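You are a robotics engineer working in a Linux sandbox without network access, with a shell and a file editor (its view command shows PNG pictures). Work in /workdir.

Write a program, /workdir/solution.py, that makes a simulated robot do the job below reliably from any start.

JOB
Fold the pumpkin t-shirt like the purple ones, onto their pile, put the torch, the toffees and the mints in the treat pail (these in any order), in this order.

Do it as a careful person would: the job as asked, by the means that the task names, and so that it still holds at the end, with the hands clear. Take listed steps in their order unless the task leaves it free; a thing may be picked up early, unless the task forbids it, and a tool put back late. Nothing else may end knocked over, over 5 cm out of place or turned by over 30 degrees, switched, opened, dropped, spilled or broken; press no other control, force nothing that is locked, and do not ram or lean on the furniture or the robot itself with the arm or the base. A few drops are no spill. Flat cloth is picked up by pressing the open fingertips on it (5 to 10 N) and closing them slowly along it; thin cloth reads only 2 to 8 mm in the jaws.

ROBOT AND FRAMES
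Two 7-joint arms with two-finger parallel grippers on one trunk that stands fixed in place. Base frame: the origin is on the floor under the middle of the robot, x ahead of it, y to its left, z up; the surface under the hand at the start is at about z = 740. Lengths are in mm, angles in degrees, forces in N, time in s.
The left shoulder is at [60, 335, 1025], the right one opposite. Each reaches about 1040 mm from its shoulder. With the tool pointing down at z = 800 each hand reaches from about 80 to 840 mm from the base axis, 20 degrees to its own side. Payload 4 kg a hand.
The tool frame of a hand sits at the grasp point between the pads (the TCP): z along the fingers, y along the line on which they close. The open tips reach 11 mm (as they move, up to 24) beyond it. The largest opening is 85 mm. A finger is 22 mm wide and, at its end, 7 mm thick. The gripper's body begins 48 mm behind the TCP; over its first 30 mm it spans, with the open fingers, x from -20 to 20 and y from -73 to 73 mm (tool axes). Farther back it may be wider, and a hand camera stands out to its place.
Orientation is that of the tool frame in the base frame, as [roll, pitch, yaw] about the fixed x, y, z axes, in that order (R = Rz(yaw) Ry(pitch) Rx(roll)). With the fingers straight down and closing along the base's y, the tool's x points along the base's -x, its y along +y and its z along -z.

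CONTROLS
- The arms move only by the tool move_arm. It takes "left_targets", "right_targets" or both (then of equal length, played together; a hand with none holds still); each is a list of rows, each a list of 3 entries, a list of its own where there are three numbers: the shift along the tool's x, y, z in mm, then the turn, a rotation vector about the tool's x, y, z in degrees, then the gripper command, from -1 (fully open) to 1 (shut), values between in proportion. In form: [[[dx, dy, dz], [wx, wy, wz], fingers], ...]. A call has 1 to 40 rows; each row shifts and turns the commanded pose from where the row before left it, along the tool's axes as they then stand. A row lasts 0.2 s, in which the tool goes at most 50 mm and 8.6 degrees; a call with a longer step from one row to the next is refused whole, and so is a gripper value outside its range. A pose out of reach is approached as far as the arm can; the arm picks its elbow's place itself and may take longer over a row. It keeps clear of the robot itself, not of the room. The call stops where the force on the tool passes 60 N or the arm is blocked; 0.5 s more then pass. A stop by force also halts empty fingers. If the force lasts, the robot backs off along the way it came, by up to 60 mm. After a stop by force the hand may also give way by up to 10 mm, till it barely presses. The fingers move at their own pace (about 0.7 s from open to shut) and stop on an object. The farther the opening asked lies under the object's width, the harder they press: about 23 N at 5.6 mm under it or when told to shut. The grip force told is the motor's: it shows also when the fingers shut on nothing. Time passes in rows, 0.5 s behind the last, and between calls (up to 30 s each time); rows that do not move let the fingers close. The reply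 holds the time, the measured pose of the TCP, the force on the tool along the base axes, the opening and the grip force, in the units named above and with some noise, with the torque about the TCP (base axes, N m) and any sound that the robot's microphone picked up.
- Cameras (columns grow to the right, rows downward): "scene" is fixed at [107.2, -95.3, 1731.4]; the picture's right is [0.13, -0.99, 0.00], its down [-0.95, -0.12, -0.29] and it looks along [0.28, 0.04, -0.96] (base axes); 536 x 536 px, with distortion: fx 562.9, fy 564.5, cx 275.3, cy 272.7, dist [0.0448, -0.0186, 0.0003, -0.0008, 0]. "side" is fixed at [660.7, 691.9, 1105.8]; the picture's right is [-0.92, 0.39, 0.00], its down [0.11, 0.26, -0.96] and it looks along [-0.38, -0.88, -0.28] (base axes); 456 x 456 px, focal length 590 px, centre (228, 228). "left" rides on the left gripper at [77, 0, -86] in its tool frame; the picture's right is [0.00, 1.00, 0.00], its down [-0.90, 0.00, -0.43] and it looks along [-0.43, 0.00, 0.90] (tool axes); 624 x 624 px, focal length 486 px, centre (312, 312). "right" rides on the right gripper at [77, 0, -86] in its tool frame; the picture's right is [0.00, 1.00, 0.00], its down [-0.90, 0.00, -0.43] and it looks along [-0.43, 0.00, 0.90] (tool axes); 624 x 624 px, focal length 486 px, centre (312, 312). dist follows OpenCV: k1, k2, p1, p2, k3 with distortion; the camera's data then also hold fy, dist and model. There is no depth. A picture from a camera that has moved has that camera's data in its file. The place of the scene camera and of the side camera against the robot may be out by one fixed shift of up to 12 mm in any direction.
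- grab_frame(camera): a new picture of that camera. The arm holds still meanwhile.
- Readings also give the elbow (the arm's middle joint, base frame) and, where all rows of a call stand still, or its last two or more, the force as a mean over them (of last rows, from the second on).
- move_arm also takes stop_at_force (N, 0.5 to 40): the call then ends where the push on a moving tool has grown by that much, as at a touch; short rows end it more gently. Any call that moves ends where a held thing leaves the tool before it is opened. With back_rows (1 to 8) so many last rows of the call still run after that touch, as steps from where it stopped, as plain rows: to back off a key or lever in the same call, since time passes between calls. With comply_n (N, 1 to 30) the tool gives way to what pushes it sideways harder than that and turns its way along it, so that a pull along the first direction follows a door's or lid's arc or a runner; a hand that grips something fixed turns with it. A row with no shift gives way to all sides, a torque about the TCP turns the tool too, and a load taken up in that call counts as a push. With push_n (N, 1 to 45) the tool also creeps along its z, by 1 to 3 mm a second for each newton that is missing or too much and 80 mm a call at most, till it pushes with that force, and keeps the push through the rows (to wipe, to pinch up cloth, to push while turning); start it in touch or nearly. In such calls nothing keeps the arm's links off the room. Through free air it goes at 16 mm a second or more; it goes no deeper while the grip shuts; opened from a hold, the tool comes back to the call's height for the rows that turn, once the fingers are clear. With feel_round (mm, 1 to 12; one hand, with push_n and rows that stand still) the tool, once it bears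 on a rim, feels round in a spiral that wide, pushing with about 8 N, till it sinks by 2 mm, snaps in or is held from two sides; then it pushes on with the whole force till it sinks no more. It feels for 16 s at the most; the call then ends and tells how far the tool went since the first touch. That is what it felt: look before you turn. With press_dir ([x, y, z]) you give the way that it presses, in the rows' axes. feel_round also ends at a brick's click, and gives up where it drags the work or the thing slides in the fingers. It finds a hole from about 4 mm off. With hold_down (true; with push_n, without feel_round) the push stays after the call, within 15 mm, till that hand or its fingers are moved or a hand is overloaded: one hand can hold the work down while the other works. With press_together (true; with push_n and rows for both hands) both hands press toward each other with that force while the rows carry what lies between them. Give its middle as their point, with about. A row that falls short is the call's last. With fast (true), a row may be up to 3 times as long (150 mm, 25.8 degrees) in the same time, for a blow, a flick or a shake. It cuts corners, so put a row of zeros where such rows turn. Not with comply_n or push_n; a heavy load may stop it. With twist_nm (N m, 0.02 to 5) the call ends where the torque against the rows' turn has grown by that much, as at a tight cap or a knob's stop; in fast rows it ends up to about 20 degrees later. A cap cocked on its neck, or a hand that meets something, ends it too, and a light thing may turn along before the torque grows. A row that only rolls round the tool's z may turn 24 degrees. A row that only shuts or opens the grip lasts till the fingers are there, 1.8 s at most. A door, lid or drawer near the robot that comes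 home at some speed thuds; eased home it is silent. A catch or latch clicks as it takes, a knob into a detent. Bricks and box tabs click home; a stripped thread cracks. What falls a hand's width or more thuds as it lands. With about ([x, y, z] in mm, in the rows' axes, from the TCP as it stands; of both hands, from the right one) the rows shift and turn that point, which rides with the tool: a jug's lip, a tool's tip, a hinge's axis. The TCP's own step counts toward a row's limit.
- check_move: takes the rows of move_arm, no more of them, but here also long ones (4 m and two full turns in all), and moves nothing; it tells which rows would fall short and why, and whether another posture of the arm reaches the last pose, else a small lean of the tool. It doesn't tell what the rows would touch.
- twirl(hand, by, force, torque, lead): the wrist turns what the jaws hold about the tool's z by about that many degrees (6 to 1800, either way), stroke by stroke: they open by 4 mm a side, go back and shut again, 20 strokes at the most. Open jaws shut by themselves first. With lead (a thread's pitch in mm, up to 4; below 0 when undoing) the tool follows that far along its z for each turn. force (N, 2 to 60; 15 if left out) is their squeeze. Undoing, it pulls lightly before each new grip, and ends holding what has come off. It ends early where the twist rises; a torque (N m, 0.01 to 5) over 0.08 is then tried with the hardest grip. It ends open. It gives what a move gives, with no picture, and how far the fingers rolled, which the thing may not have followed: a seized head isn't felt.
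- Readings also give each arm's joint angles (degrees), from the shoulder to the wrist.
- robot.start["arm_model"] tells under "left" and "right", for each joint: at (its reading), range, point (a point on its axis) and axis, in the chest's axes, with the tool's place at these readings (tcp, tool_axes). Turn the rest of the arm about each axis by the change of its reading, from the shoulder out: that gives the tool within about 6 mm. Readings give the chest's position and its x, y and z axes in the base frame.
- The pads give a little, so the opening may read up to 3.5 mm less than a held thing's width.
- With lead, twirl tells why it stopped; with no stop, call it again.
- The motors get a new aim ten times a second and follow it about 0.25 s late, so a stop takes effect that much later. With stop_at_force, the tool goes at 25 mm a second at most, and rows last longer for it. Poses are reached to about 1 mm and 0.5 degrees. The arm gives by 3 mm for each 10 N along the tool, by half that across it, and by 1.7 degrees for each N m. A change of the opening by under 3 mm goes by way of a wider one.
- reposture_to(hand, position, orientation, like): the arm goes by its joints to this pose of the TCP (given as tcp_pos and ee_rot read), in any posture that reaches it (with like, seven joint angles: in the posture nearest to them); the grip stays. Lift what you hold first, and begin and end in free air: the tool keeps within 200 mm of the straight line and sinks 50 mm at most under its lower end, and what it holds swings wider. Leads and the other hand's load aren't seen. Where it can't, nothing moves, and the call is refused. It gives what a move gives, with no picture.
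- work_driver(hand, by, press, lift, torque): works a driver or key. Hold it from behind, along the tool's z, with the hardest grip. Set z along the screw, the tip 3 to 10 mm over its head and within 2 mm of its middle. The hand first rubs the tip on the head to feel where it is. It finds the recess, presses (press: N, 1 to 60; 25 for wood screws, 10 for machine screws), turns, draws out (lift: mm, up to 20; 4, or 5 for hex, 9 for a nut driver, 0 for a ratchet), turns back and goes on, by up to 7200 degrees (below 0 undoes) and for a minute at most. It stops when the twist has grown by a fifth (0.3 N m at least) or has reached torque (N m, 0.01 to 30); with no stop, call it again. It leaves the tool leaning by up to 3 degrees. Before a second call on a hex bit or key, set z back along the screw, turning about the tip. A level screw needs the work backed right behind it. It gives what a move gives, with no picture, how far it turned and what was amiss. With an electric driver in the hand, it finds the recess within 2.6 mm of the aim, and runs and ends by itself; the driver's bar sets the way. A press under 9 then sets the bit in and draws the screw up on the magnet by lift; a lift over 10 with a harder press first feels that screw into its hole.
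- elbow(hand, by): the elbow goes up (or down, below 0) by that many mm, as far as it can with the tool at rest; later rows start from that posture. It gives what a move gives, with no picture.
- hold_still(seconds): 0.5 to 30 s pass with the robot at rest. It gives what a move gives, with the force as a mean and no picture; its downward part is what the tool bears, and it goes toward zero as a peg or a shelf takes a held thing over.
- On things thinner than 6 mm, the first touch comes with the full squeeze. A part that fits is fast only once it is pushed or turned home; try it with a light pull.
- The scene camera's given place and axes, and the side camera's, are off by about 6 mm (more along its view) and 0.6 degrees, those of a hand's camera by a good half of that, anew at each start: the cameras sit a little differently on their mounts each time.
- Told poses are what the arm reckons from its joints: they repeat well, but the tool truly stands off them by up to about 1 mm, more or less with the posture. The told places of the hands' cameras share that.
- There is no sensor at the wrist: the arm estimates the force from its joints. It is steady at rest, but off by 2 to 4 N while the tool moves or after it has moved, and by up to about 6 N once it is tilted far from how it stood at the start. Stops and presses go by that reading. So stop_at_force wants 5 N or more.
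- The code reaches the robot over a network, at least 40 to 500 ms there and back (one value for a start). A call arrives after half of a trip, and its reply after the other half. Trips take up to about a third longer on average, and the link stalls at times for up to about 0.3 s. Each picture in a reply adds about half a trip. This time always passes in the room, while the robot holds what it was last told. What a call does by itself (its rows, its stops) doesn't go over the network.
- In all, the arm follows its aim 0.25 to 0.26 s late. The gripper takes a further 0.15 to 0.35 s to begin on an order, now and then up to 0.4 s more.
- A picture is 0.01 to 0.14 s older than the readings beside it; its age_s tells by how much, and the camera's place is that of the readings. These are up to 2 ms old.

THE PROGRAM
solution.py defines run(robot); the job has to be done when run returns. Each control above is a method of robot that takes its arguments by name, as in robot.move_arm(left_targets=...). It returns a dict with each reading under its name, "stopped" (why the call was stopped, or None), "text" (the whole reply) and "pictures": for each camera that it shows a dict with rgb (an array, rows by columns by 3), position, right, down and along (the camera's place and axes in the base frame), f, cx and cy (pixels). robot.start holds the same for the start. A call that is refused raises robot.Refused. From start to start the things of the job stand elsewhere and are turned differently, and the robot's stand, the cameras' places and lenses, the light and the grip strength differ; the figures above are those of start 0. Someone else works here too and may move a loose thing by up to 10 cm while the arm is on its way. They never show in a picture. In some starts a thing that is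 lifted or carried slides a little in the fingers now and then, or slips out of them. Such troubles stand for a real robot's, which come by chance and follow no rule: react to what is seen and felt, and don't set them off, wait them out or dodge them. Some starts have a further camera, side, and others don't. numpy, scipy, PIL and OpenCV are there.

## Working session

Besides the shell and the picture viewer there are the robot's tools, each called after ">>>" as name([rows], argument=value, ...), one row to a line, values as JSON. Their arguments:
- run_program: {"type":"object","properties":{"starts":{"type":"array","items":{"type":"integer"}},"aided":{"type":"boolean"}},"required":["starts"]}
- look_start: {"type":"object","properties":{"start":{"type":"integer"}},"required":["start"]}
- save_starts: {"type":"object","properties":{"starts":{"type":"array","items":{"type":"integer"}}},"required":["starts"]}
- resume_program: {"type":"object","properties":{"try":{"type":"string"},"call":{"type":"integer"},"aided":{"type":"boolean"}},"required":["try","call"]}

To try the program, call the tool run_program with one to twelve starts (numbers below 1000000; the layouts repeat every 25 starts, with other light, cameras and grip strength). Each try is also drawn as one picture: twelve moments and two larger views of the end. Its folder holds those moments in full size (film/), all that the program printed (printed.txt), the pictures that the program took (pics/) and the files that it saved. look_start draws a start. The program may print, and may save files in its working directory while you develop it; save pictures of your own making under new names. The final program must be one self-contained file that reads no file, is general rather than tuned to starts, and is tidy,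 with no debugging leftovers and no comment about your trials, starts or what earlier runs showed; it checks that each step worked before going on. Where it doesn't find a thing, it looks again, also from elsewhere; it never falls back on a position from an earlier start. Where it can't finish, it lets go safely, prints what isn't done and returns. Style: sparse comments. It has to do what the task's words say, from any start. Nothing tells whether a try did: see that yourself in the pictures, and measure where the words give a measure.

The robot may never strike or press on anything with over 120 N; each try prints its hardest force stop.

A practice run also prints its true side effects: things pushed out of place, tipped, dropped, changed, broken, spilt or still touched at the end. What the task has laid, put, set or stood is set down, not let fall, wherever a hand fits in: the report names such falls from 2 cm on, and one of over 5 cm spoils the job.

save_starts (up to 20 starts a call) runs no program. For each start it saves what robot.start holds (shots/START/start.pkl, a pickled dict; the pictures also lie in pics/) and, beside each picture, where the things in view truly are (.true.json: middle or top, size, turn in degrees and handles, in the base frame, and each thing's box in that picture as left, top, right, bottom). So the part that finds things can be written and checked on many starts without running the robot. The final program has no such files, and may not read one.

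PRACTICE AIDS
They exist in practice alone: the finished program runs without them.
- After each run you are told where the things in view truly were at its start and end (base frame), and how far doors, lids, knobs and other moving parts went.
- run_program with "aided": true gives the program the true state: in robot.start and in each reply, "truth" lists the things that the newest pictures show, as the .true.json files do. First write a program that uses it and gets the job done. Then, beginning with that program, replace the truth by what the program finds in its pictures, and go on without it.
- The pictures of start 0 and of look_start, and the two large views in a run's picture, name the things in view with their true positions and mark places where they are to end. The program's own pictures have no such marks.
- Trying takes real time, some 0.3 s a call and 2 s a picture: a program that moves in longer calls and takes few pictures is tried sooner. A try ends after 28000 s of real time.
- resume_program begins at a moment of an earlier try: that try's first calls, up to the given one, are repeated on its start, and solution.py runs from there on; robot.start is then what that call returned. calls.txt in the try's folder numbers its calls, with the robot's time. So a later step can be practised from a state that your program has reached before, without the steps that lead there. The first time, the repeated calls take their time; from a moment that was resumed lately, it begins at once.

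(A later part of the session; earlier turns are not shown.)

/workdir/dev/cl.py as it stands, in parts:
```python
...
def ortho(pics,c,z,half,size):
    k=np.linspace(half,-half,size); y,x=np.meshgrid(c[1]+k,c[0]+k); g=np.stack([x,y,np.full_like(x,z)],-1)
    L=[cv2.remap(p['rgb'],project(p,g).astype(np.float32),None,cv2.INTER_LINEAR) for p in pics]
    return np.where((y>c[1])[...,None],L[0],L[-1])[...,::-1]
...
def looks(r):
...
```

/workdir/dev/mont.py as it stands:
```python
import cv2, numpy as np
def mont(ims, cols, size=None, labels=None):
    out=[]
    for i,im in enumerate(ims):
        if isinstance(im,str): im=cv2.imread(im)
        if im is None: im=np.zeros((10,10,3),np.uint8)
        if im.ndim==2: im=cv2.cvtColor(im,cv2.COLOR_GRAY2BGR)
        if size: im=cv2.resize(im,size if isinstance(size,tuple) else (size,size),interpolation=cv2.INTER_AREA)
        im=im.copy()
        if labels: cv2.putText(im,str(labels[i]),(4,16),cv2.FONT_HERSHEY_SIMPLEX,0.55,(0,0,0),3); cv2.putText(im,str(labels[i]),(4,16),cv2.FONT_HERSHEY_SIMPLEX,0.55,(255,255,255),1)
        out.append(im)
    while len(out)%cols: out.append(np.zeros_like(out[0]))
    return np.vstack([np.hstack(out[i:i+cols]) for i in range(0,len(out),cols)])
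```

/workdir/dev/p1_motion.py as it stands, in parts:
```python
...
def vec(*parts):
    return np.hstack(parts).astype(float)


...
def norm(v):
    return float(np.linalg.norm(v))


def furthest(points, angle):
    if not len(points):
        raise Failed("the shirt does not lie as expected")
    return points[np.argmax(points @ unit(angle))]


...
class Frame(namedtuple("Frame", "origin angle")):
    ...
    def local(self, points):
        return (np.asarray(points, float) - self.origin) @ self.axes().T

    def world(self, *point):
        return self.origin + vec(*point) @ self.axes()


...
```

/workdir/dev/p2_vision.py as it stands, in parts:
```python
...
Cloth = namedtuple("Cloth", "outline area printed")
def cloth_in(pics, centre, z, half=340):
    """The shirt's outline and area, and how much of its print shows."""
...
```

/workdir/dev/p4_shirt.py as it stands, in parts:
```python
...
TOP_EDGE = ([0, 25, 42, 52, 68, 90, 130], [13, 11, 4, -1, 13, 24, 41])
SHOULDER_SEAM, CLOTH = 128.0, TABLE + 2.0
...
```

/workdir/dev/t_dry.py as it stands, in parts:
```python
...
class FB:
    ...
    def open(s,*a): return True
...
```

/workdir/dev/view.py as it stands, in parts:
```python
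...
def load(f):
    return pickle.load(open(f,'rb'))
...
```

```bash
cd /workdir/dev; grep -n "def fold_half" -A45 old_p4a.py; echo ------; cat cl.py; echo -----; cat sl.sh; cat al.py; echo ----; cat t_dry.py
```

```text
195:    def fold_half(self, frame, outline, over=16.0):
196-        """Swings the shoulders over onto the hem."""
197-        o = frame.local(outline)
198-        end = o[:, 0].max()
199-        top, hem = ([furthest(o[(o[:, 0] > a) & (o[:, 0] < b)], side * 90)[1] for side in (1, -1)] for a, b in ((0, 45), (end - 60, end)))
200-        shift, crease = np.mean(hem) - np.mean(top), (end + over) / 2
201-        spots = {h: edge_at(o, t - SIDE[h] * 14, 180) + (6, 0) for h, t in zip(HANDS, top)}
202-        at = {h: pinch_pose(h, frame.world(p), frame.angle - SIDE[h] * 100, 27.0, CLOTH + 2.5) for h, p in spots.items()}
203-        if not self.pinch(at, 35.0):
204-            return False
205-        legs = []
206-        for angle in (20, 45, 70, 95, 120, 145, 165, 180):
207-            legs.append({})
208-            for hand, (along, across) in spots.items():
209-                c, s = (crease - along) * unit(angle)
210-                tip = vec(frame.world(crease - c - 15 * angle / 180, across + shift * angle / 180),
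211-                          CLOTH + 4 + 0.75 * s + 16 * min(angle / 90, 1))
212-                legs[-1][hand] = within_reach(hand, at[hand].but(tip=tip), frame.angle)
213-        self.body.move(*legs, step=40.0)
214-        self.release(HANDS, 26.0, back=25.0)
215-        return True
216-
217-    def carry(self, box, level, goal):
218-        """Hangs the folded shirt from its crease, and lays it on the pile from the far edge on."""
219-        body, hand, half = self.body, "right", box.length / 2
220-        self.room.use(hand)
221-        at = pinch_pose(hand, box.frame.world(12 - half, 0), box.frame.angle - 90, 0.0, level + 5)
222-        if not self.pinch({hand: at}, 55.0):
223-            return False
224-
225-        def over(frame, along, z, lean):
226-            return {hand: within_reach(hand, pose(vec(frame.world(along, 0), z), frame.angle - 90, unit(frame.angle) * lean), frame.angle)}
227-        top = TABLE + PILE_HEIGHT
228-        body.move({hand: within_reach(hand, at.moved(28 * unit(box.frame.angle), 105))}, over(box.frame, half - 40, top + 250, 0),
229-                  over(goal, half + 15, top + 250, 0), step=35.0)
230-        body.move(over(goal, half + 5, top + 2 * half - 20, 0), over(goal, 60 - half, top + 48, 15), over(goal, 18 - half, top + 15, 20), step=25.0)
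231-        self.release([hand], 45.0, back=25.0)
232-        return True
233-
------
"""montage of the shirt looks: cl.py RUN size starts [columns]"""
import sys,os,glob,pickle; sys.path.insert(0,'/workdir/dev')
exec(''.join(open(f'/workdir/dev/{n}.py').read() for n in ('p0_head','p1_motion','p2_vision')))
from mont import mont
def ortho(pics,c,z,half,size):
    k=np.linspace(half,-half,size); y,x=np.meshgrid(c[1]+k,c[0]+k); g=np.stack([x,y,np.full_like(x,z)],-1)
    L=[cv2.remap(p['rgb'],project(p,g).astype(np.float32),None,cv2.INTER_LINEAR) for p in pics]
    return np.where((y>c[1])[...,None],L[0],L[-1])[...,::-1]
def axis(p,z): return on_level(p,[(312,312-486*math.tan(math.radians(9 if z<760 else 5)))],740)[0]
def looks(r):
    ds=[(os.path.basename(f)[1:4],pickle.load(open(f,'rb'))) for f in sorted(glob.glob(r+'/v*pkl'))]
    out=[]
    for i,(n,d) in enumerate(ds):
        w=d['who']
        if w.startswith('look_at') and 'unfurl' not in w: out.append((n,[d['pic']],axis(d['pic'],795),795,180))
        elif w.split('<')[0]=='look' and i+1<len(ds) and ds[i+1][1]['who']==w and d['pic']['position'][1]>ds[i+1][1]['pic']['position'][1]:
            ps=[d['pic'],ds[i+1][1]['pic']]; out.append((n,ps,(axis(ps[0],742)+axis(ps[1],742))/2,743,270))
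    return out
if __name__=='__main__':
    run,size=sys.argv[1],int(sys.argv[2]); sel=eval(sys.argv[3]) if len(sys.argv)>3 and sys.argv[3]!='all' else None
    pick=eval(sys.argv[4]) if len(sys.argv)>4 else None; per=int(sys.argv[5]) if len(sys.argv)>5 else 1
    rows=[]
    for r in sorted(glob.glob(f'/workdir/runs/{run}_*'),key=lambda r:int(r.split('start')[-1])):
        k=int(r.split('start')[-1])
        if sel and k not in sel: continue
        L=looks(r)
        if pick: L=[L[i] for i in pick if -len(L)<=i<len(L)]
        rows.append([(f'{k} {n}',ortho(ps,c,z,h,size)) for n,ps,c,z,h in L])
    w=max(map(len,rows)); cells=[c for r in rows for c in r+[('',np.zeros((9,9,3),np.uint8))]*(w-len(r))]
    cv2.imwrite('/workdir/viz/m.png',mont([c[1] for c in cells],w*per,size,[c[0] for c in cells]))
-----
for d in /workdir/runs/$1*; do echo ${d##*/}; grep SHIRT $d/log.txt | grep -v -e goal -e unfurled | sed 's/np.float64//g; s/Frame(origin=array//; s/SHIRT //; s/, /,/g' | sed -E 's/([0-9]\.[0-9])[0-9]+/\1/g' | cut -c1-200; done
"""all pictures of tries: al.py size per dirs..."""
import sys,glob,pickle,os,cv2,numpy as np; sys.path.insert(0,'/workdir/dev')
from mont import mont
size,per=int(sys.argv[1]),int(sys.argv[2]); ims,labs=[],[]
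for g in sys.argv[3:]:
  for r in sorted(glob.glob(f'/workdir/runs/{g}*')):
    for f in sorted(glob.glob(r+'/v*pkl')):
        d=pickle.load(open(f,'rb'))
        if d['who'].split('<')[0] in ('peek','look_at'): ims.append(d['pic']['rgb'][...,::-1]); labs.append(f"{os.path.basename(r)} {os.path.basename(f)[1:4]}")
cv2.imwrite('/workdir/viz/m.png',mont(ims,per,size,labs))
----
import sys,os,time; os.chdir('/tmp')
exec(''.join(open(f'/workdir/dev/{n}.py').read() for n in ('p0_head','p1_motion','p2_vision','p3_room','p4_shirt')))
np.set_printoptions(suppress=True, linewidth=200, precision=0)
class FB:
    def __init__(s): s.aim={h:pose((500,SIDE[h]*300,1000)) for h in HANDS}; s.log=[]
    def move(s,*legs,**k):
        for l in legs:
            for h in HANDS:
                if h in l: s.aim[h]=l[h]; s.log.append((h,l[h]))
        return True
    def travel(s,g): s.move(g)
    def rise(s,*a): pass
    def open(s,*a): return True
    def gap(s,h): return 3
def poly(pts):
    pts=np.array(pts,float); return np.vstack([np.linspace(a,b,int(norm(b-a))+1) for a,b in zip(pts,np.roll(pts,-1,0))])
half=[(13,0),(11,25),(4,42),(-1,52),(13,68),(24,90),(41,130),(100,240),(185,200),(160,163),(440,163)]
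flat=poly(half+[(s,-t) for s,t in half[::-1]])
strip=poly([(13,0),(-1,52),(25,95),(440,95),(440,-95),(25,-95),(-1,-52)])
def show(tag,b):
    print('  ',tag,*[f"{h[0]}: first y{[p for k,p in b.log if k==h][2].yaw:.0f} {[p for k,p in b.log if k==h][2].lean} max {max(norm(p.lean) for k,p in b.log if k==h):.0f} end {[p for k,p in b.log if k==h][-2].lean}" for h in HANDS if sum(k==h for k,p in b.log)>2]); b.log.clear()
for (x,y),pile in (((325,0),(555,-585)),((327,150),(555,-235)),((427,-205),(655,-835)),((427,0),(655,-535)),((325,-105),(455,-735))):
    b=FB(); r=Room(b); sh=Shirt(r,(x,y)); print(x,y)
    f=Frame(vec(x,y),0); W=lambda o,f=f:np.array([f.world(p) for p in o])
    t0=time.time(); print('   ',flat_frame(W(flat)),time.time()-t0)
    g=Frame(vec(x+440,y),180)
    for tag,fn in (('lay',lambda:sh.lay(g,W(flat,g))),('right',lambda:sh.fold_side(f,W(flat),-1)),('left',lambda:sh.fold_side(f,W(flat),1)),('half',lambda:sh.fold_hem(f,W(strip))),
                   ('carry',lambda:sh.carry(Box(Frame(vec(x+112,y),0),225,190,1),Frame(vec(pile),0),20,25))):
        try: fn(); show(tag,b)
        except Failed as e: print('  ',tag,e); b.log.clear()
    for h in HANDS: look_pose(h,vec(x+220,y+SIDE[h]*110),480,-SIDE[h]*90)
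```

```bash
cd /workdir; ls runs | tail -60 | tr '\n' ' '; python3 dev/cl.py 023 230 all "(0,1,2,3)" 2; sh dev/sl.sh 023 | head -60
```

```text
015_start805 015_start806 015_start807 015_start808 015_start809 015_start810 015_start811 016_start825 016_start826 016_start827 016_start828 016_start829 016_start830 016_start831 016_start832 017_start825 017_start826 017_start827 017_start828 017_start830 017_start831 018_start850 018_start855 018_start858 018_start866 018_start877 018_start886 018_start896 018_start898 018_start903 018_start906 018_start912 018_start920 019_start925 019_start941 019_start945 019_start946 019_start953 019_start956 019_start961 019_start973 019_start977 019_start980 019_start983 019_start987 020_start886 021_start886 022_start1056 022_start1070 022_start1081 022_start1095 022_start1106 022_start1120 022_start1131 022_start1145 022_start1156 022_start1170 022_start1181 022_start1195 023_start886 023_start886
Box(frame=([648.5,-48.3]),angle=4.3),length=(230.8),width=(184.4),fill=(0.8))
staged Box(frame=([436.6,-47.7]),angle=3.9),length=(230.8),width=(183.8),fill=(0.8)) [455.  -48.3]
```

View /workdir/viz/m.png

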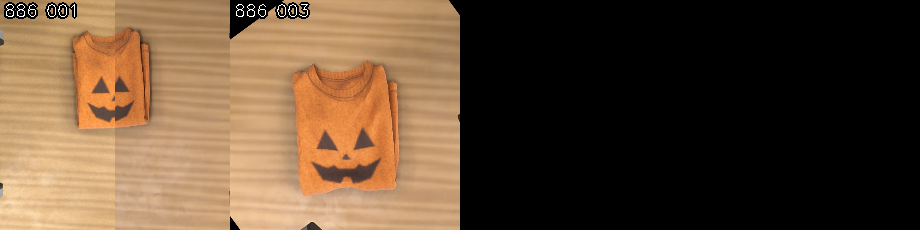

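```bash
cd /workdir; python3 dev/cl.py 022 200 all "(0,1,2,3)" 2; sh dev/sl.sh 022 | head -60
```

```text
022_start1056
laid V0 ([548.4,-16.8]),angle=11.2) 10.6 area 79782 printed 0 s 2.0 346.0 sides [[-51,155,192,153,156],[-124,-137,-138,-146,-129]]
laid V0 ([511.3, 99.9]),angle=-8.2) 11.6 area 95450 printed 0 s -1.0 331.0 sides [[140,130,143,149,149],[-190,-194,-149,-145,-151]]
laid V0 ([357.1,195.9]),angle=-44.4) 21.5 area 113221 printed 0 s -6.0 464.0 sides [[60,111,217,259,215,157],[-25,-64,-111,-192,-180,0]]
022_start1070
laid V0 ([330.3,-56.5]),angle=1.4) 2.8 area 141373 printed 0 s -2.0 443.0 sides [[160,190,191,155,156,149],[-172,-201,-206,-163,-162,-160]]
laid V0 ([334.8,-56.6]),angle=0.7) 2.1 area 141608 printed 0 s -2.0 446.0 sides [[155,188,195,157,157,152],[-170,-200,-203,-162,-160,-158]]
laid V0 ([329.6,-54. ]),angle=-0.3) 1.3 area 140076 printed 0 s -2.0 442.0 sides [[155,187,198,158,159,152],[-158,-191,-199,-158,-160,-158]]
022_start1081
laid V1 ([363.7, 78.3]),angle=11.7) 7.1 area 105857 printed 36 s -24.0 365.0 sides [[146,179,129,130,130],[-212,-221,-169,-160,-143]]
laid V1 ([353.3, 33.7]),angle=7.0) 10.9 area 123561 printed 0 s 0.0 420.0 sides [[187,227,192,158,157,153],[-137,-140,-147,-154,-156,-107]]
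laid V1 ([335.7, 60.4]),angle=5.2) 9.8 area 130357 printed 0 s 0.0 429.0 sides [[166,230,197,159,160,159],[-143,-147,-152,-157,-159,-161]]
022_start1095
laid V1 ([332.6,-55.5]),angle=1.7) 2.1 area 146030 printed 0 s -2.0 444.0 sides [[154,238,216,156,156,148],[-167,-203,-212,-163,-163,-160]]
laid V1 ([338.3,-57.2]),angle=1.1) 2.3 area 142753 printed 0 s -3.0 444.0 sides [[161,193,209,156,157,155],[-173,-195,-200,-162,-160,-158]]
laid V1 ([336.2,-49. ]),angle=-0.3) 1.9 area 143556 printed 7 s 0.0 444.0 sides [[157,208,198,156,160,157],[-167,-200,-211,-159,-158,-157]]
022_start1106
laid V2 ([372.5, 73.2]),angle=5.2) 8.4 area 120678 printed 0 s -1.0 387.0 sides [[140,161,160,158,159],[-221,-208,-158,-161,-161]]
laid V2 ([358.8, 38.5]),angle=8.4) 13.0 area 119880 printed 0 s -1.0 399.0 sides [[136,138,149,156,161,149],[-173,-209,-156,-160,-163,-57]]
laid V2 ([370.8, 43.5]),angle=5.4) 15.8 area 105354 printed 0 s -1.0 390.0 sides [[128,128,135,138,134],[-166,-193,-141,-141,-140]]
022_start1120
laid V2 ([328.6,-55.4]),angle=4.4) 7.7 area 137752 printed 0 s 1.0 439.0 sides [[152,166,169,147,148,140],[-181,-210,-209,-174,-176,-172]]
laid V2 ([351.1,-69.4]),angle=3.2) 9.3 area 130971 printed 0 s -0.0 423.0 sides [[168,182,177,158,158,153],[-166,-179,-172,-158,-160,-159]]
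laid V2 ([358.,-60.]),angle=3.9) 7.4 area 131433 printed 0 s -0.0 416.0 sides [[169,194,157,155,157,160],[-159,-193,-150,-157,-163,-164]]
022_start1131
laid V3 ([342.6, 65.9]),angle=0.9) 10.0 area 138855 printed 0 s -0.0 436.0 sides [[170,226,197,153,156,151],[-180,-188,-181,-163,-162,-158]]
laid V3 ([349.5, 55.9]),angle=1.5) 5.4 area 138518 printed 0 s -0.0 432.0 sides [[170,222,194,154,158,154],[-176,-191,-194,-156,-159,-159]]
laid V3 ([349.8, 50. ]),angle=3.7) 8.3 area 134529 printed 0 s -0.0 430.0 sides [[176,225,193,156,160,158],[-153,-182,-175,-153,-158,-159]]
022_start1145
laid V3 ([359.4,-54.7]),angle=2.0) 9.7 area 127465 printed 0 s -1.0 397.0 sides [[186,188,157,158,159,41],[-186,-187,-160,-164,-165,5]]
laid V3 ([355.7,-43.3]),angle=3.6) 11.3 area 127786 printed 0 s -1.0 405.0 sides [[158,182,152,155,159,155],[-183,-208,-157,-162,-166,-160]]
laid V3 ([349.1,-58. ]),angle=6.0) 12.2 area 125631 printed 0 s -1.0 415.0 sides [[157,184,147,152,158,161],[-171,-197,-152,-157,-162,-163]]
022_start1156
laid V4 ([387.6,182.6]),angle=-16.8) 4.9 area 144064 printed 0 s -3.0 466.0 sides [[160,156,106,124,141,108],[-171,-239,-292,-258,-187,-162]]
laid V4 ([339.3, 59.4]),angle=1.0) 8.2 area 123629 printed 0 s 0.0 450.0 sides [[129,164,176,139,141,141],[-111,-168,-169,-139,-141,-144]]
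laid V4 ([329.2, 42.5]),angle=3.2) 6.4 area 130490 printed 0 s -0.0 454.0 sides [[120,175,186,142,143,142],[-116,-179,-189,-148,-149,-150]]
022_start1170
laid V4 ([359.1, -9.7]),angle=-7.1) 5.3 area 140931 printed 0 s 1.0 453.0 sides [[151,212,185,147,160,145],[-134,-225,-225,-159,-155,-147]]
laid V4 ([351.5,-30. ]),angle=-3.2) 7.5 area 121492 printed 0 s -0.0 434.0 sides [[158,150,129,137,139,136],[-154,-195,-206,-150,-142,-138]]
laid V4 ([329.1,-58. ]),angle=1.5) 5.7 area 130985 printed 0 s -1.0 448.0 sides [[145,177,152,142,143,136],[-142,-185,-202,-152,-149,-144]]
022_start1181
laid V5 ([365. , 34.4]),angle=3.2) 6.8 area 129683 printed 0 s -0.0 429.0 sides [[115,206,213,150,150,157],[-116,-210,-189,-151,-152,-150]]
laid V5 ([358.1, 41.8]),angle=2.4) 3.5 area 138557 printed 0 s -1.0 426.0 sides [[148,236,216,154,156,155],[-148,-227,-203,-156,-155,-154]]
laid V5 ([358. , 38.6]),angle=2.9) 2.9 area 138716 printed 0 s -1.0 436.0 sides [[154,209,213,156,154,153],[-151,-193,-211,-157,-158,-156]]
022_start1195
laid V5 ([ 384. ,-108.5]),angle=9.4) 4.6 area 106387 printed 0 s -8.0 430.0 sides [[52,196,222,234,167,161],[-163,-155,-110,-124,-139,-14]]
laid V5 ([356.5,-68.2]),angle=2.0) 8.3 area 100979 printed 0 s -0.0 419.0 sides [[136,189,212,157,154,158],[-145,-197,-215,-159,-158,-159]]
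laid V5 ([356.9,-55.3]),angle=0.5) 2.5 area 134499 printed 0 s -1.0 421.0 sides [[148,183,208,156,155,156],[-151,-197,-205,-159,-160,-162]]
```

View /workdir/viz/m.png

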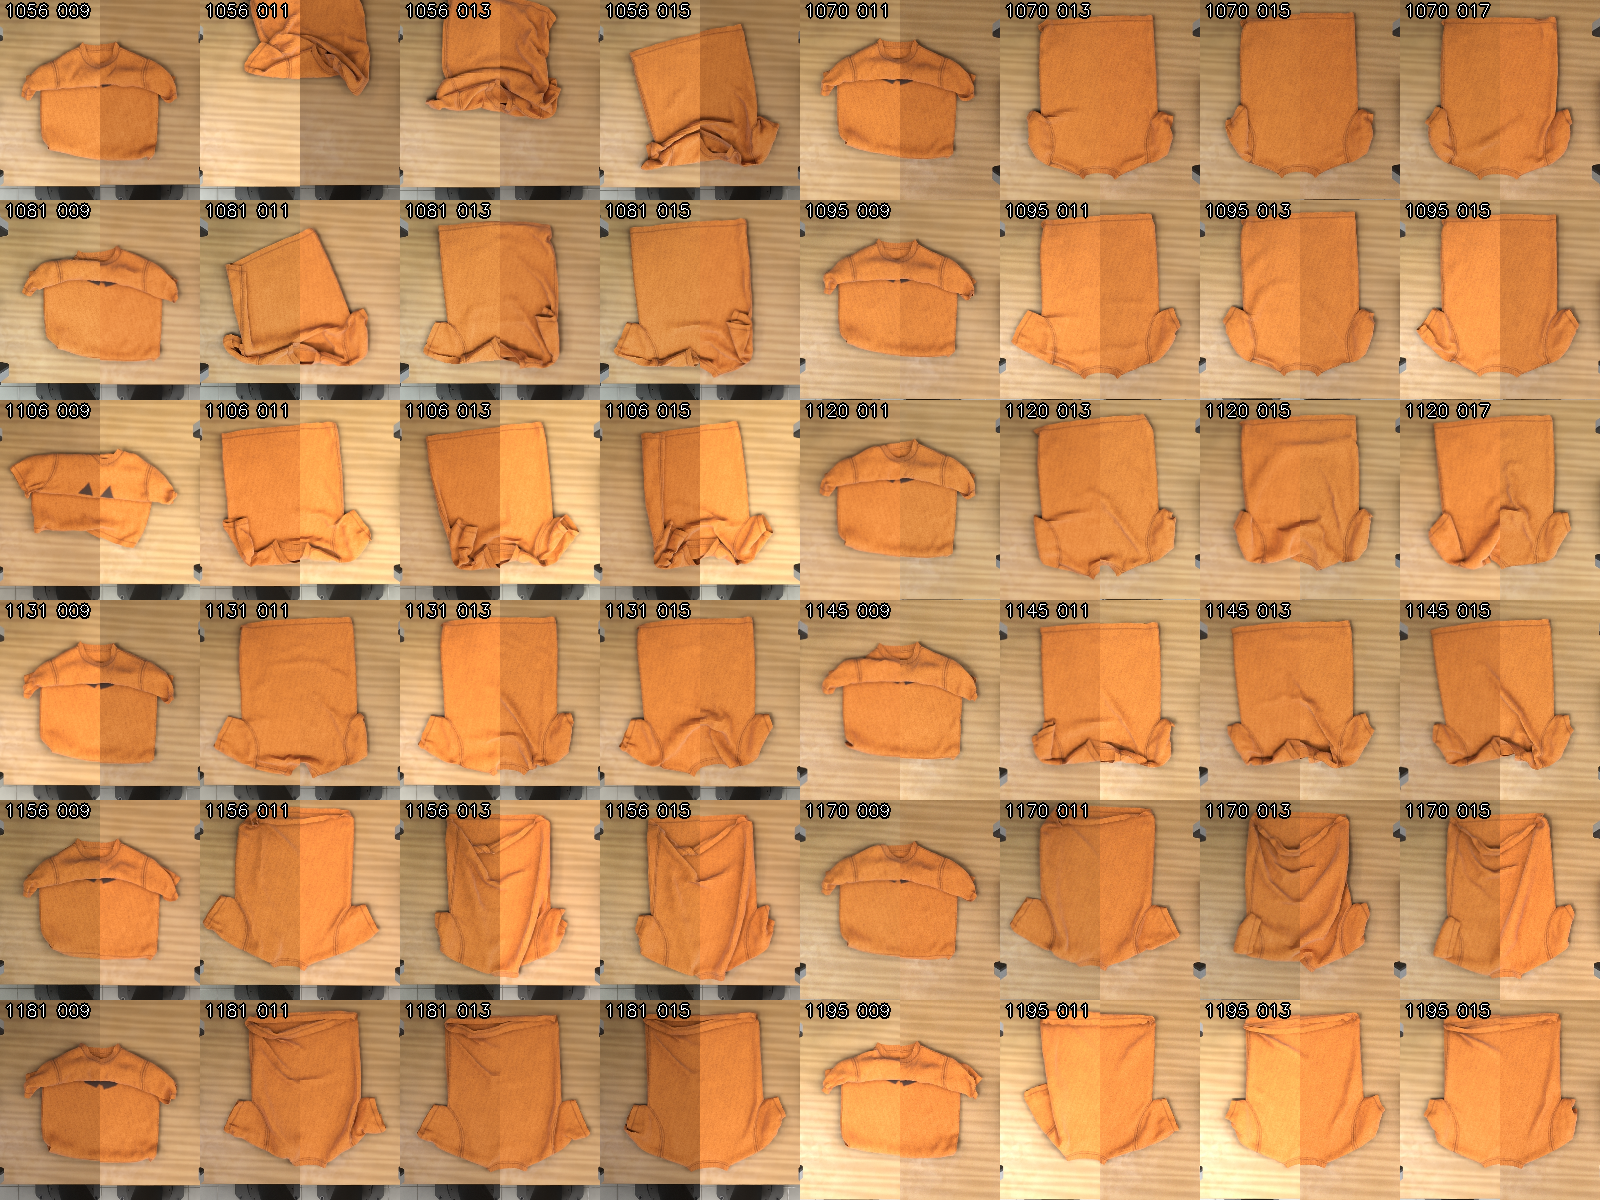

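```bash
cd /workdir; cat dev/mont.py; cat > dev/t_top.py <<'EOF'
import sys,os,glob,pickle; sys.path.insert(0,'/workdir/dev')
import cl
from mont import mont
exec(''.join(open(f'/workdir/dev/{n}.py').read() for n in ('p0_head','p1_motion','p2_vision','p3_room','p4_shirt')))
out=[]
for run in sys.argv[1:]:
  for r in sorted(glob.glob(f'/workdir/runs/{run}_*')):
    for n,ps,c,z,h in cl.looks(r):
        if len(ps)==2:
            cloth=cloth_in(ps,c,CLOTH)
            if cloth: out.append((f"{r.split('start')[-1]} {n}",c,cloth,cl.ortho(ps,c,742,300,600).copy()))
pickle.dump([(a,b,tuple(c),d) for a,b,c,d in out],open(f'/workdir/viz/looks_{"_".join(sys.argv[1:])}.pkl','wb'))
print(len(out))
EOF
python3 dev/t_top.py 022; python3 dev/t_top.py 018 019
```

```text
import cv2, numpy as np
def mont(ims, cols, size=None, labels=None):
    out=[]
    for i,im in enumerate(ims):
        if isinstance(im,str): im=cv2.imread(im)
        if im is None: im=np.zeros((10,10,3),np.uint8)
        if im.ndim==2: im=cv2.cvtColor(im,cv2.COLOR_GRAY2BGR)
        if size: im=cv2.resize(im,size if isinstance(size,tuple) else (size,size),interpolation=cv2.INTER_AREA)
        im=im.copy()
        if labels: cv2.putText(im,str(labels[i]),(4,16),cv2.FONT_HERSHEY_SIMPLEX,0.55,(0,0,0),3); cv2.putText(im,str(labels[i]),(4,16),cv2.FONT_HERSHEY_SIMPLEX,0.55,(255,255,255),1)
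        out.append(im)
    while len(out)%cols: out.append(np.zeros_like(out[0]))
    return np.vstack([np.hstack(out[i:i+cols]) for i in range(0,len(out),cols)])
48
120
```

```bash
cd /workdir; cat > dev/t_top2.py <<'EOF'
import sys,os,glob,pickle; sys.path.insert(0,'/workdir/dev')
from mont import mont
exec(''.join(open(f'/workdir/dev/{n}.py').read() for n in ('p0_head','p1_motion','p2_vision','p3_room','p4_shirt')))
def top_edge(o, reach):
    depth = np.full(2 * reach + 1, 300.0)
    near = o[abs(o[:, 1]) < reach]
    np.minimum.at(depth, np.round(near[:, 1]).astype(int) + reach, near[:, 0])
    return ndimage.minimum_filter1d(depth, 2)
def collar2(outline, angle):
    shape = np.interp(abs(np.arange(-76, 77)), *TOP_EDGE)
    fits = []
    for turn in range(-24, 25, 2):
        frame = Frame(outline.mean(0), angle + turn)
        rest = np.lib.stride_tricks.sliding_window_view(top_edge(frame.local(outline), 126), len(shape)) - shape
        k = rest.std(1).argmin()
        fits.append((rest[k].std(), Frame(frame.world(rest[k].mean(), k - 50), frame.angle)))
    return min(fits, key=lambda f: f[0])[::-1]
L=pickle.load(open(f'/workdir/viz/looks_{sys.argv[1]}.pkl','rb'))
sel=eval(sys.argv[2])
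ims,labs=[],[]
for i,(n,c,cloth,im) in enumerate(L):
    if not sel(i,n): continue
    cloth=Cloth(*cloth); px=lambda p:tuple(np.round([300-(p[1]-c[1]),300-(p[0]-c[0])]).astype(int).tolist())
    f,m=collar2(cloth.outline,0)
    o=f.local(cloth.outline)
    for s in (1,-1):
        peak=vec(-1,s*52); ring=o[(abs(np.linalg.norm(o-peak,axis=1)-85)<1.5)]
        cv2.circle(im,px(f.world(peak)),4,(255,0,0),-1)
        if len(ring): cv2.circle(im,px(f.world(furthest(ring,s*90))),4,(0,255,0),-1)
    ims.append(im[360:600,40:560]); labs.append(f'{n} m{m:.1f} a{f.angle:.0f}')
cv2.imwrite('/workdir/viz/m.png',mont(ims,4,(416,192),labs))
EOF
python3 dev/t_top2.py 022 "lambda i,n:i%4>0 and i>3"
```

```text
(no output)
```

View /workdir/viz/m.png

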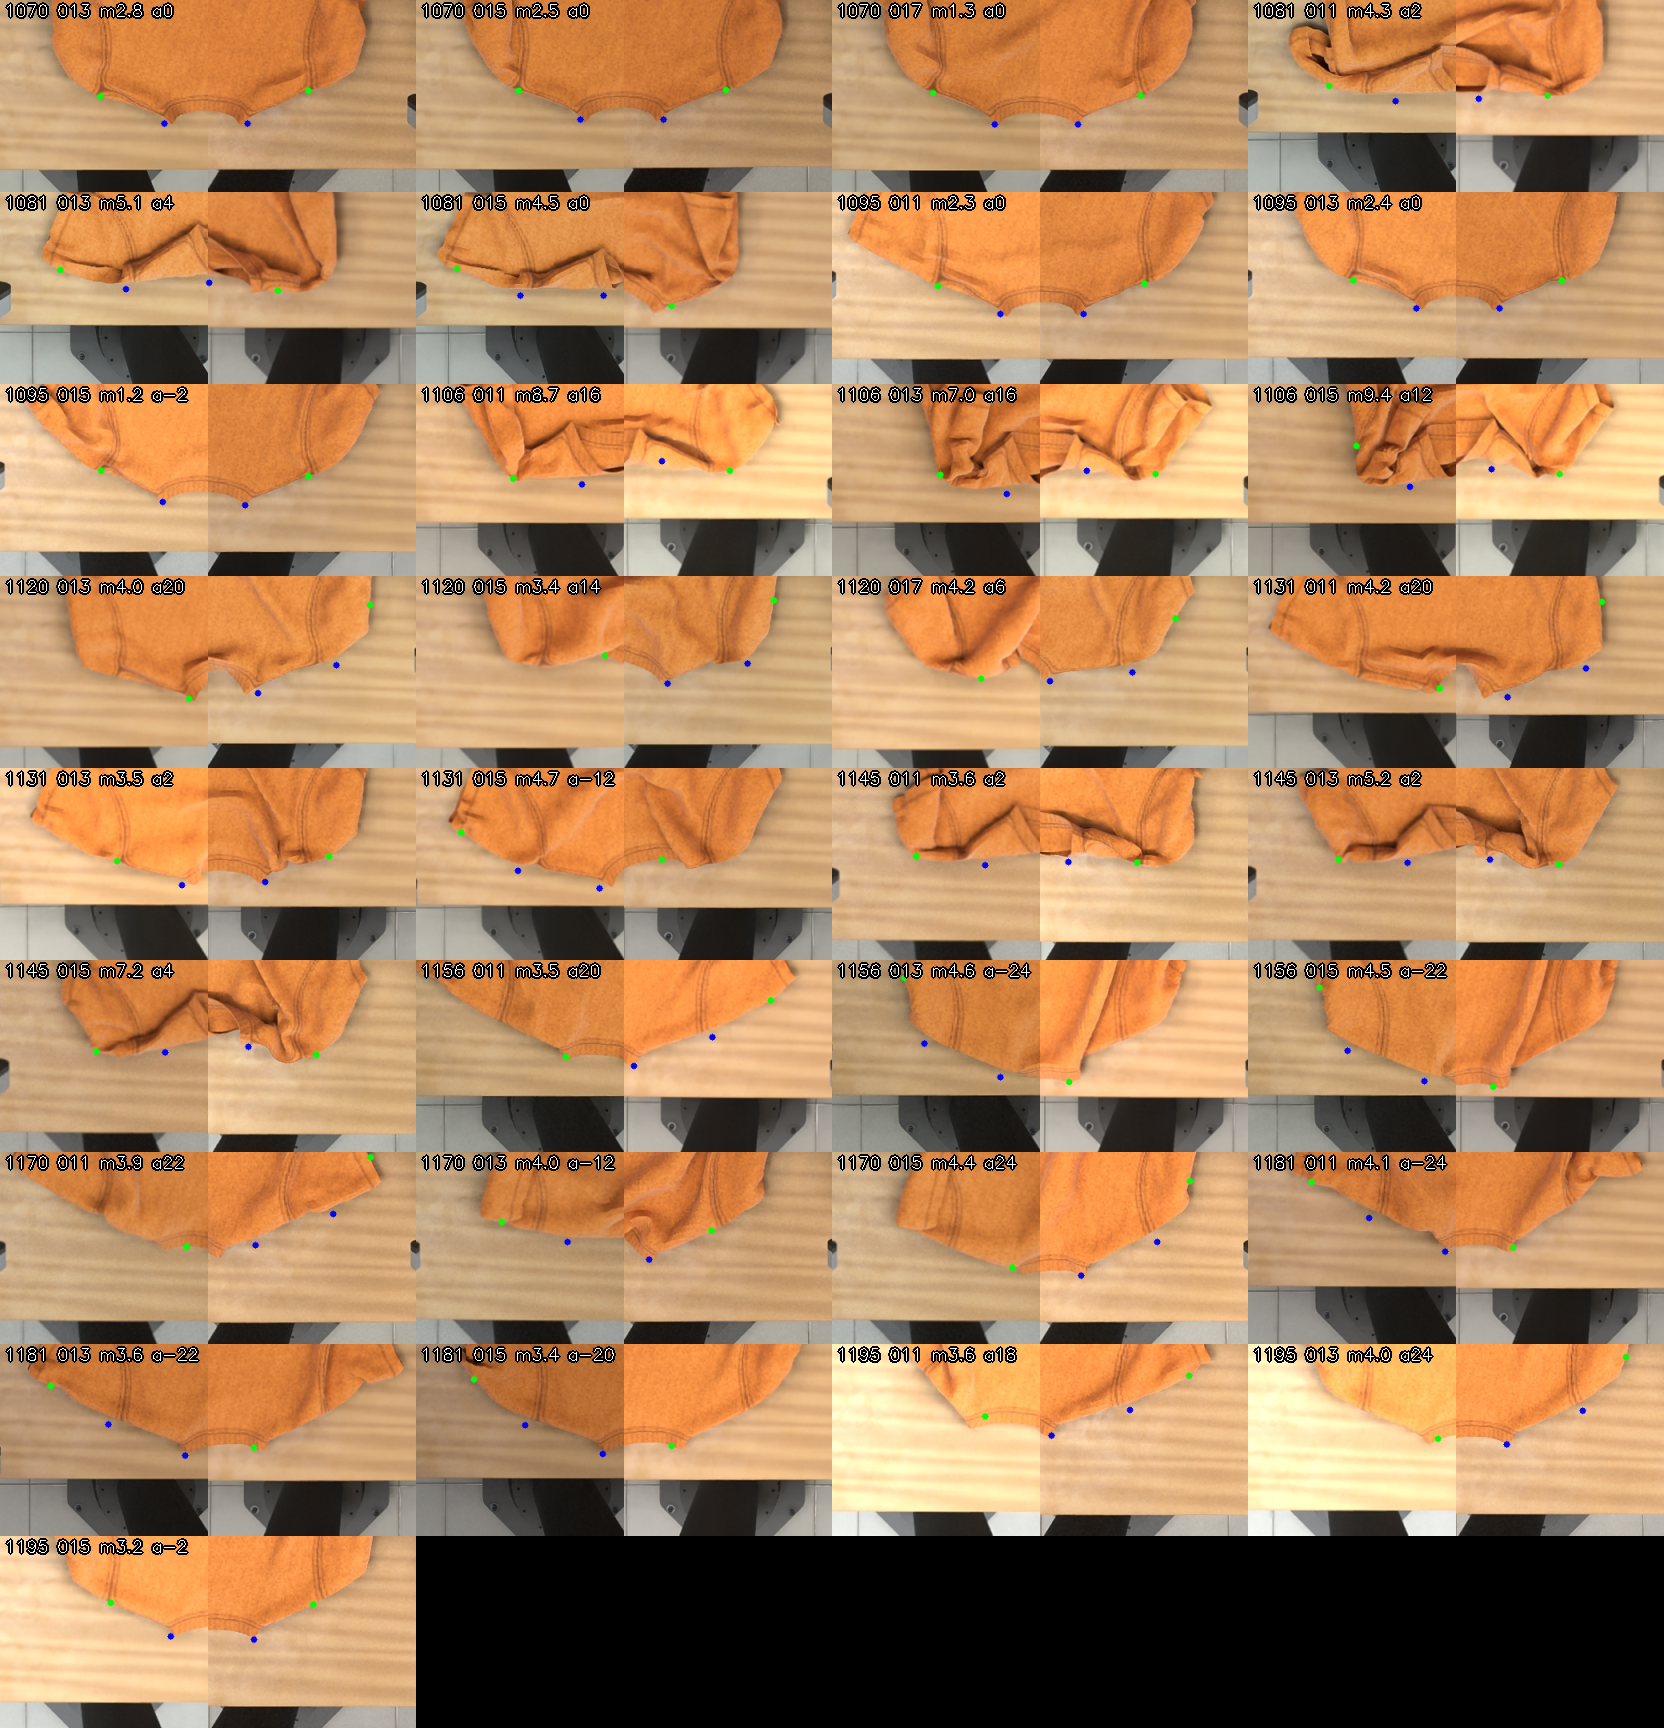

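```bash
cd /workdir; cat dev/e13.py; echo ----; cat dev/e14.py; grep -n "STOP\|!!" runs/022_start1056/log.txt | cut -c1-420; python3 dev/cl.py 018 170 all "(-6,-5,-4,-3,-2)" 2
```

```text
def describe(tag, c, frame=None):
    if frame is None:
        note("SHIRT", tag, "area", c.area, "printed", c.printed); return
    o = frame.local(c.outline)
    span = [[round(furthest(o[abs(o[:, 0] - s) < 3], k * 90)[1]) for s in (50, 100, 160, 220, 300, 400) if (abs(o[:, 0] - s) < 3).any()] for k in (1, -1)]
    note("SHIRT", tag, "area", c.area, "printed", c.printed, "s", o[:, 0].min().round(), o[:, 0].max().round(), "sides", span)
def run(robot):
    V = (START // 25) % 3
    body = Body(robot)
    room = Room(body)
    room.survey()
    area = room.work_area()
    note("area", area, room.parking(area[1]))
    room.make_room(area[1])
    sh = Shirt(room, area)
    sh.unfurl()
    c = sh.look(); describe("unfurled", c)
    collar, misfit = collar_of(c.outline, Frame(vec(c.outline[:, 0].max(), sh.y), 180.0))
    note("SHIRT collar", collar, misfit)
    sh.lay(collar, c.outline, slide=[0, 30, 60][V])
    c = sh.look(); f, misfit = flat_frame(c.outline); describe(f"laid V{V} {f} {misfit:.1f}", c, f)
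    for side in (-1, 1):
        sh.fold_side(f, c.outline, side)
        c = sh.look(CLOTH + 2); describe("side", c, f)
    sh.fold_half(f, c.outline)
    c = sh.look(CLOTH + 6); box = box_of(c.outline); describe(f"half {box}", c)
    pile = room.locate("pile", "right")
    goal = Frame(pile.place, wrap(pile.turn, 180))
    note("SHIRT goal", goal)
    sh.carry(box, TABLE, goal)
    c = sh.look_at(goal.origin, TABLE + PILE_HEIGHT + 15); b2 = box_of(c.outline)
    describe(f"piled {goal.local(b2.frame.origin)} {b2.frame.angle - goal.angle:.1f} {b2[1:]}", c)
----
def describe(tag, c, frame=None):
    if frame is None:
        note("SHIRT", tag, "area", c.area, "printed", c.printed); return
    o = frame.local(c.outline)
    span = [[round(furthest(o[abs(o[:, 0] - s) < 3], k * 90)[1]) for s in (50, 100, 160, 220, 300, 400) if (abs(o[:, 0] - s) < 3).any()] for k in (1, -1)]
    note("SHIRT", tag, "area", c.area, "printed", c.printed, "s", o[:, 0].min().round(), o[:, 0].max().round(), "sides", span)
def run(robot):
    V = (START // 25) % 3
    body = Body(robot)
    room = Room(body)
    room.survey()
    area = room.work_area()
    note("area", area, room.parking(area[1]))
    room.make_room(area[1])
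    sh = Shirt(room, area)
    sh.unfurl([0, 50, 90][V])
    c = sh.look(); describe("unfurled", c)
    collar, misfit = collar_of(c.outline, Frame(vec(c.outline[:, 0].max(), sh.y), 180.0))
    note("SHIRT collar", collar, misfit)
    sh.lay(collar, c.outline)
    c = sh.look(); f, misfit = flat_frame(c.outline); describe(f"laid V{V} {f} {misfit:.1f}", c, f)
    for side in (-1, 1):
        sh.fold_side(f, c.outline, side)
        c = sh.look(CLOTH + 2); describe("side", c, f)
    sh.fold_hem(f, c.outline)
    c = sh.look(CLOTH + 6); box = box_of(c.outline); describe(f"half {box}", c)
    pile = room.locate("pile", "right")
    goal = Frame(pile.place, wrap(pile.turn, 180))
    note("SHIRT goal", goal)
    def peek():
        t = body.aim["right"].tip
        y = max(t[1] + 300, -330)
        try:
            body.travel({"left": within_reach("left", pose((min(t[0], 600), y, 1060), -90, (0, -70), OPEN), most=89)})
            body.picture("left")
        except Failed as e:
            note("peek", e)
    sh.carry(box, goal, *[(0, 0), (20, 0), (0, 25)][V], peek=peek)
    c = sh.look_at(goal.origin, TABLE + PILE_HEIGHT + 15); b2 = box_of(c.outline)
    describe(f"piled {goal.local(b2.frame.origin)} {b2.frame.angle - goal.angle:.1f} {b2[1:]}", c)
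45:#42 [98.3 407s] lay SHORT l:[666,186,944] y-96 l[20,-20] F[-2.3,0.7,2.7] g0.0 j[-33,56,-80,86,57,56,49] r:[665,-69,946] y97 l[20,20] F[-0.1,0.9,-0.7] g2.0 j[-16,51,-68,81,52,51,42] !! stopped in row 8 (left hand): the held thing left the tool; the commanded pose is now the measured one STOP stopped in row 8 (left hand): the held thing left the tool; the commanded pose is now the measured one
55:#51 [121.2 618s] lay SHORT l:[560,185,838] y-92 l[8,-20] F[-1.0,-3.2,-2.4] g2.0 j[-35,58,-72,101,53,48,41] r:[561,-70,837] y92 l[9,20] F[0.7,1.6,-5.8] g0.0 j[-17,54,-63,97,50,42,32] !! stopped in row 12 (right hand): the held thing left the tool; the commanded pose is now the measured one STOP stopped in row 12 (right hand): the held thing left the tool; the commanded pose is now the measured one
```

View /workdir/viz/m.png

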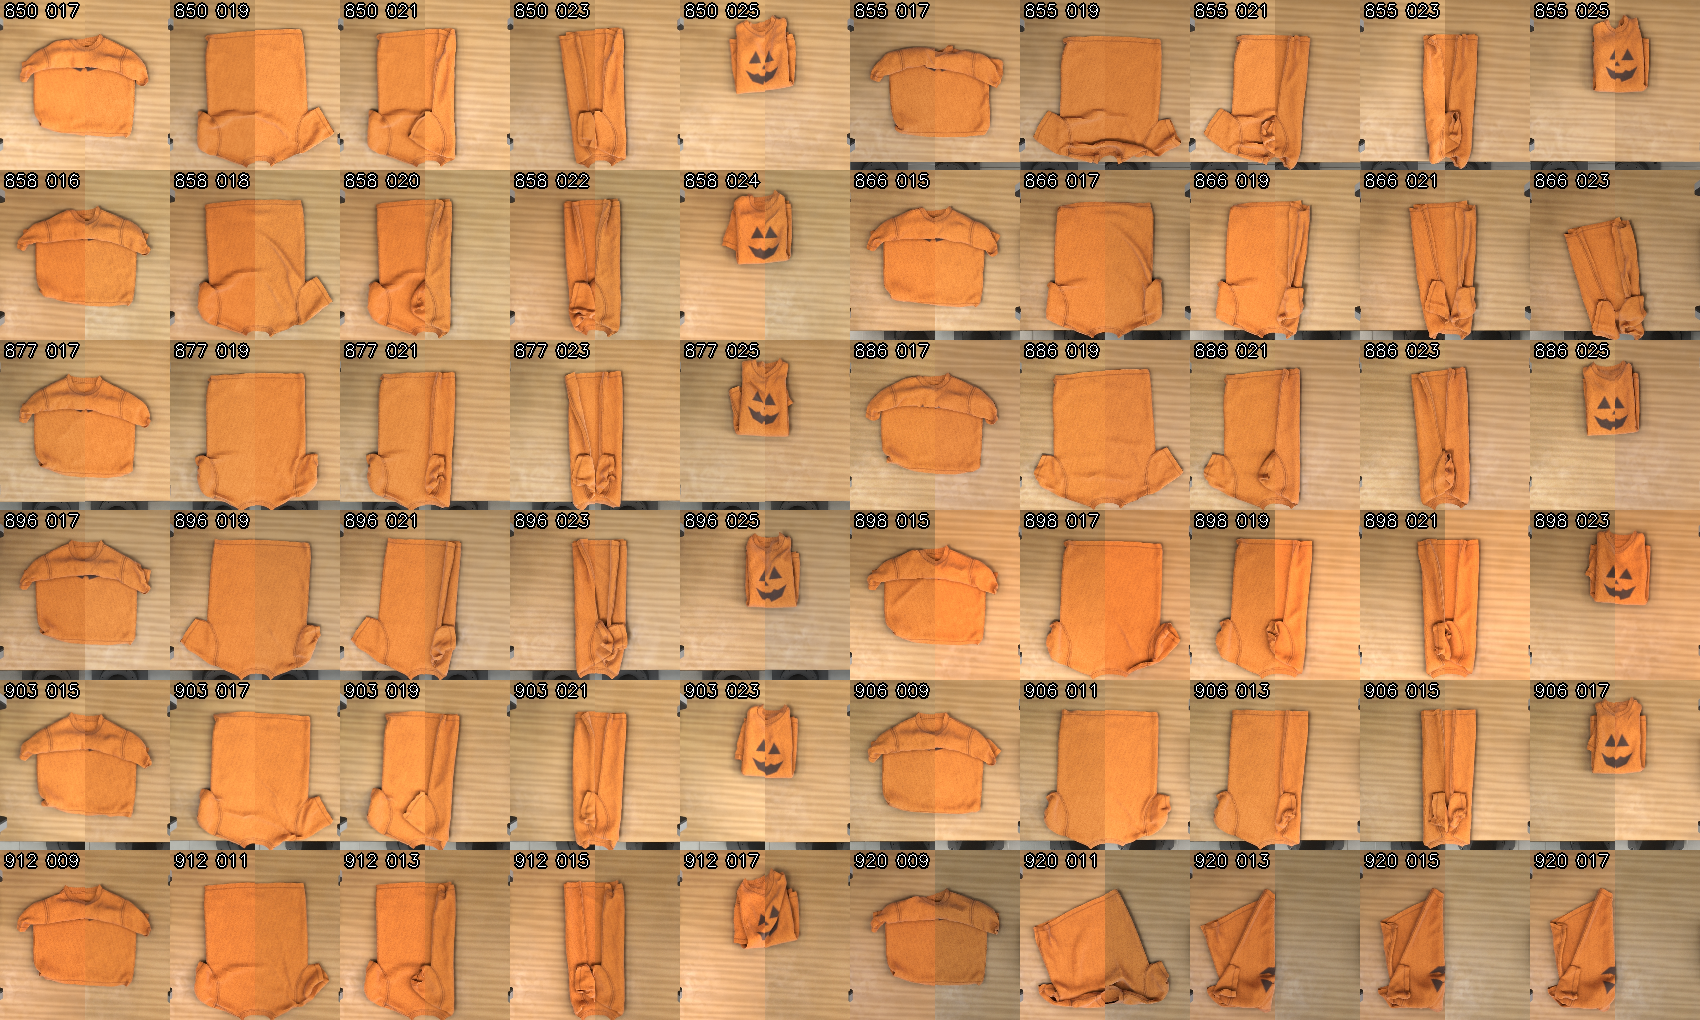

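```bash
cd /workdir; cat > dev/t_z.py <<'EOF'
import sys,pickle,cv2,numpy as np; sys.path.insert(0,'/workdir/dev')
from mont import mont
L=pickle.load(open('/workdir/viz/looks_018_019.pkl','rb'))
ims,labs=[],[]
for st in ('858','877','898','906'):
    l=[x for x in L if x[0].startswith(st)]
    for k,box in ((1,(290,50)),(2,(290,150)),(3,(290,150)),(4,(40,150))):
        im=l[k][3]; ims.append(im[box[0]:box[0]+300,box[1]:box[1]+300]); labs.append(l[k][0])
cv2.imwrite('/workdir/viz/m.png',mont(ims,4,360,labs))
EOF
python3 dev/t_z.py; grep -n "def fold_side" -A26 dev/old_p4a.py
```

```text
171:    def fold_side(self, frame, outline, side, hem_half=96.0, top_half=107.0):
172-        """One hand takes the hem's corner and the other the sleeve; both swing over the crease."""
173-        o = frame.local(outline)
174-        own, other = HANDS[::side]
175-        out = frame.angle + side * 90
176-        spots = {own: edge_at(o, furthest(o, side * 45)[1] - side * 19, 0) - (5, 0),
177-                 other: furthest(o[o[:, 0] < 200], side * 112) - (0, side * 4)}
178-        at = {own: pinch_pose(own, frame.world(spots[own]), frame.angle, 15.0),
179-              other: pinch_pose(other, frame.world(spots[other]), out, 25.0)}
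180-        if not self.pinch(at, 30.0, in_turn=True):
181-            return False
182-        legs = []
183-        for angle in range(30, 181, 30):
184-            legs.append({})
185-            for hand, half in ((own, hem_half), (other, top_half)):
186-                flap = abs(spots[hand][1]) - 4 - half
187-                c, s = flap * unit(angle)
188-                tip = vec(frame.world(spots[hand][0], side * (half + c)), CLOTH + 2 + 0.6 * s + 14 * min(angle / 90, 1))
189-                lean = at[hand].lean + (unit(out) * (45 if hand == other else 30) - at[hand].lean) * angle / 180
190-                legs[-1][hand] = within_reach(hand, at[hand].but(tip=tip, lean=lean))
191-        self.body.move(*legs, step=30.0)
192-        self.release(HANDS, 28.0, back=25.0)
193-        return True
194-
195-    def fold_half(self, frame, outline, over=16.0):
196-        """Swings the shoulders over onto the hem."""
197-        o = frame.local(outline)
```

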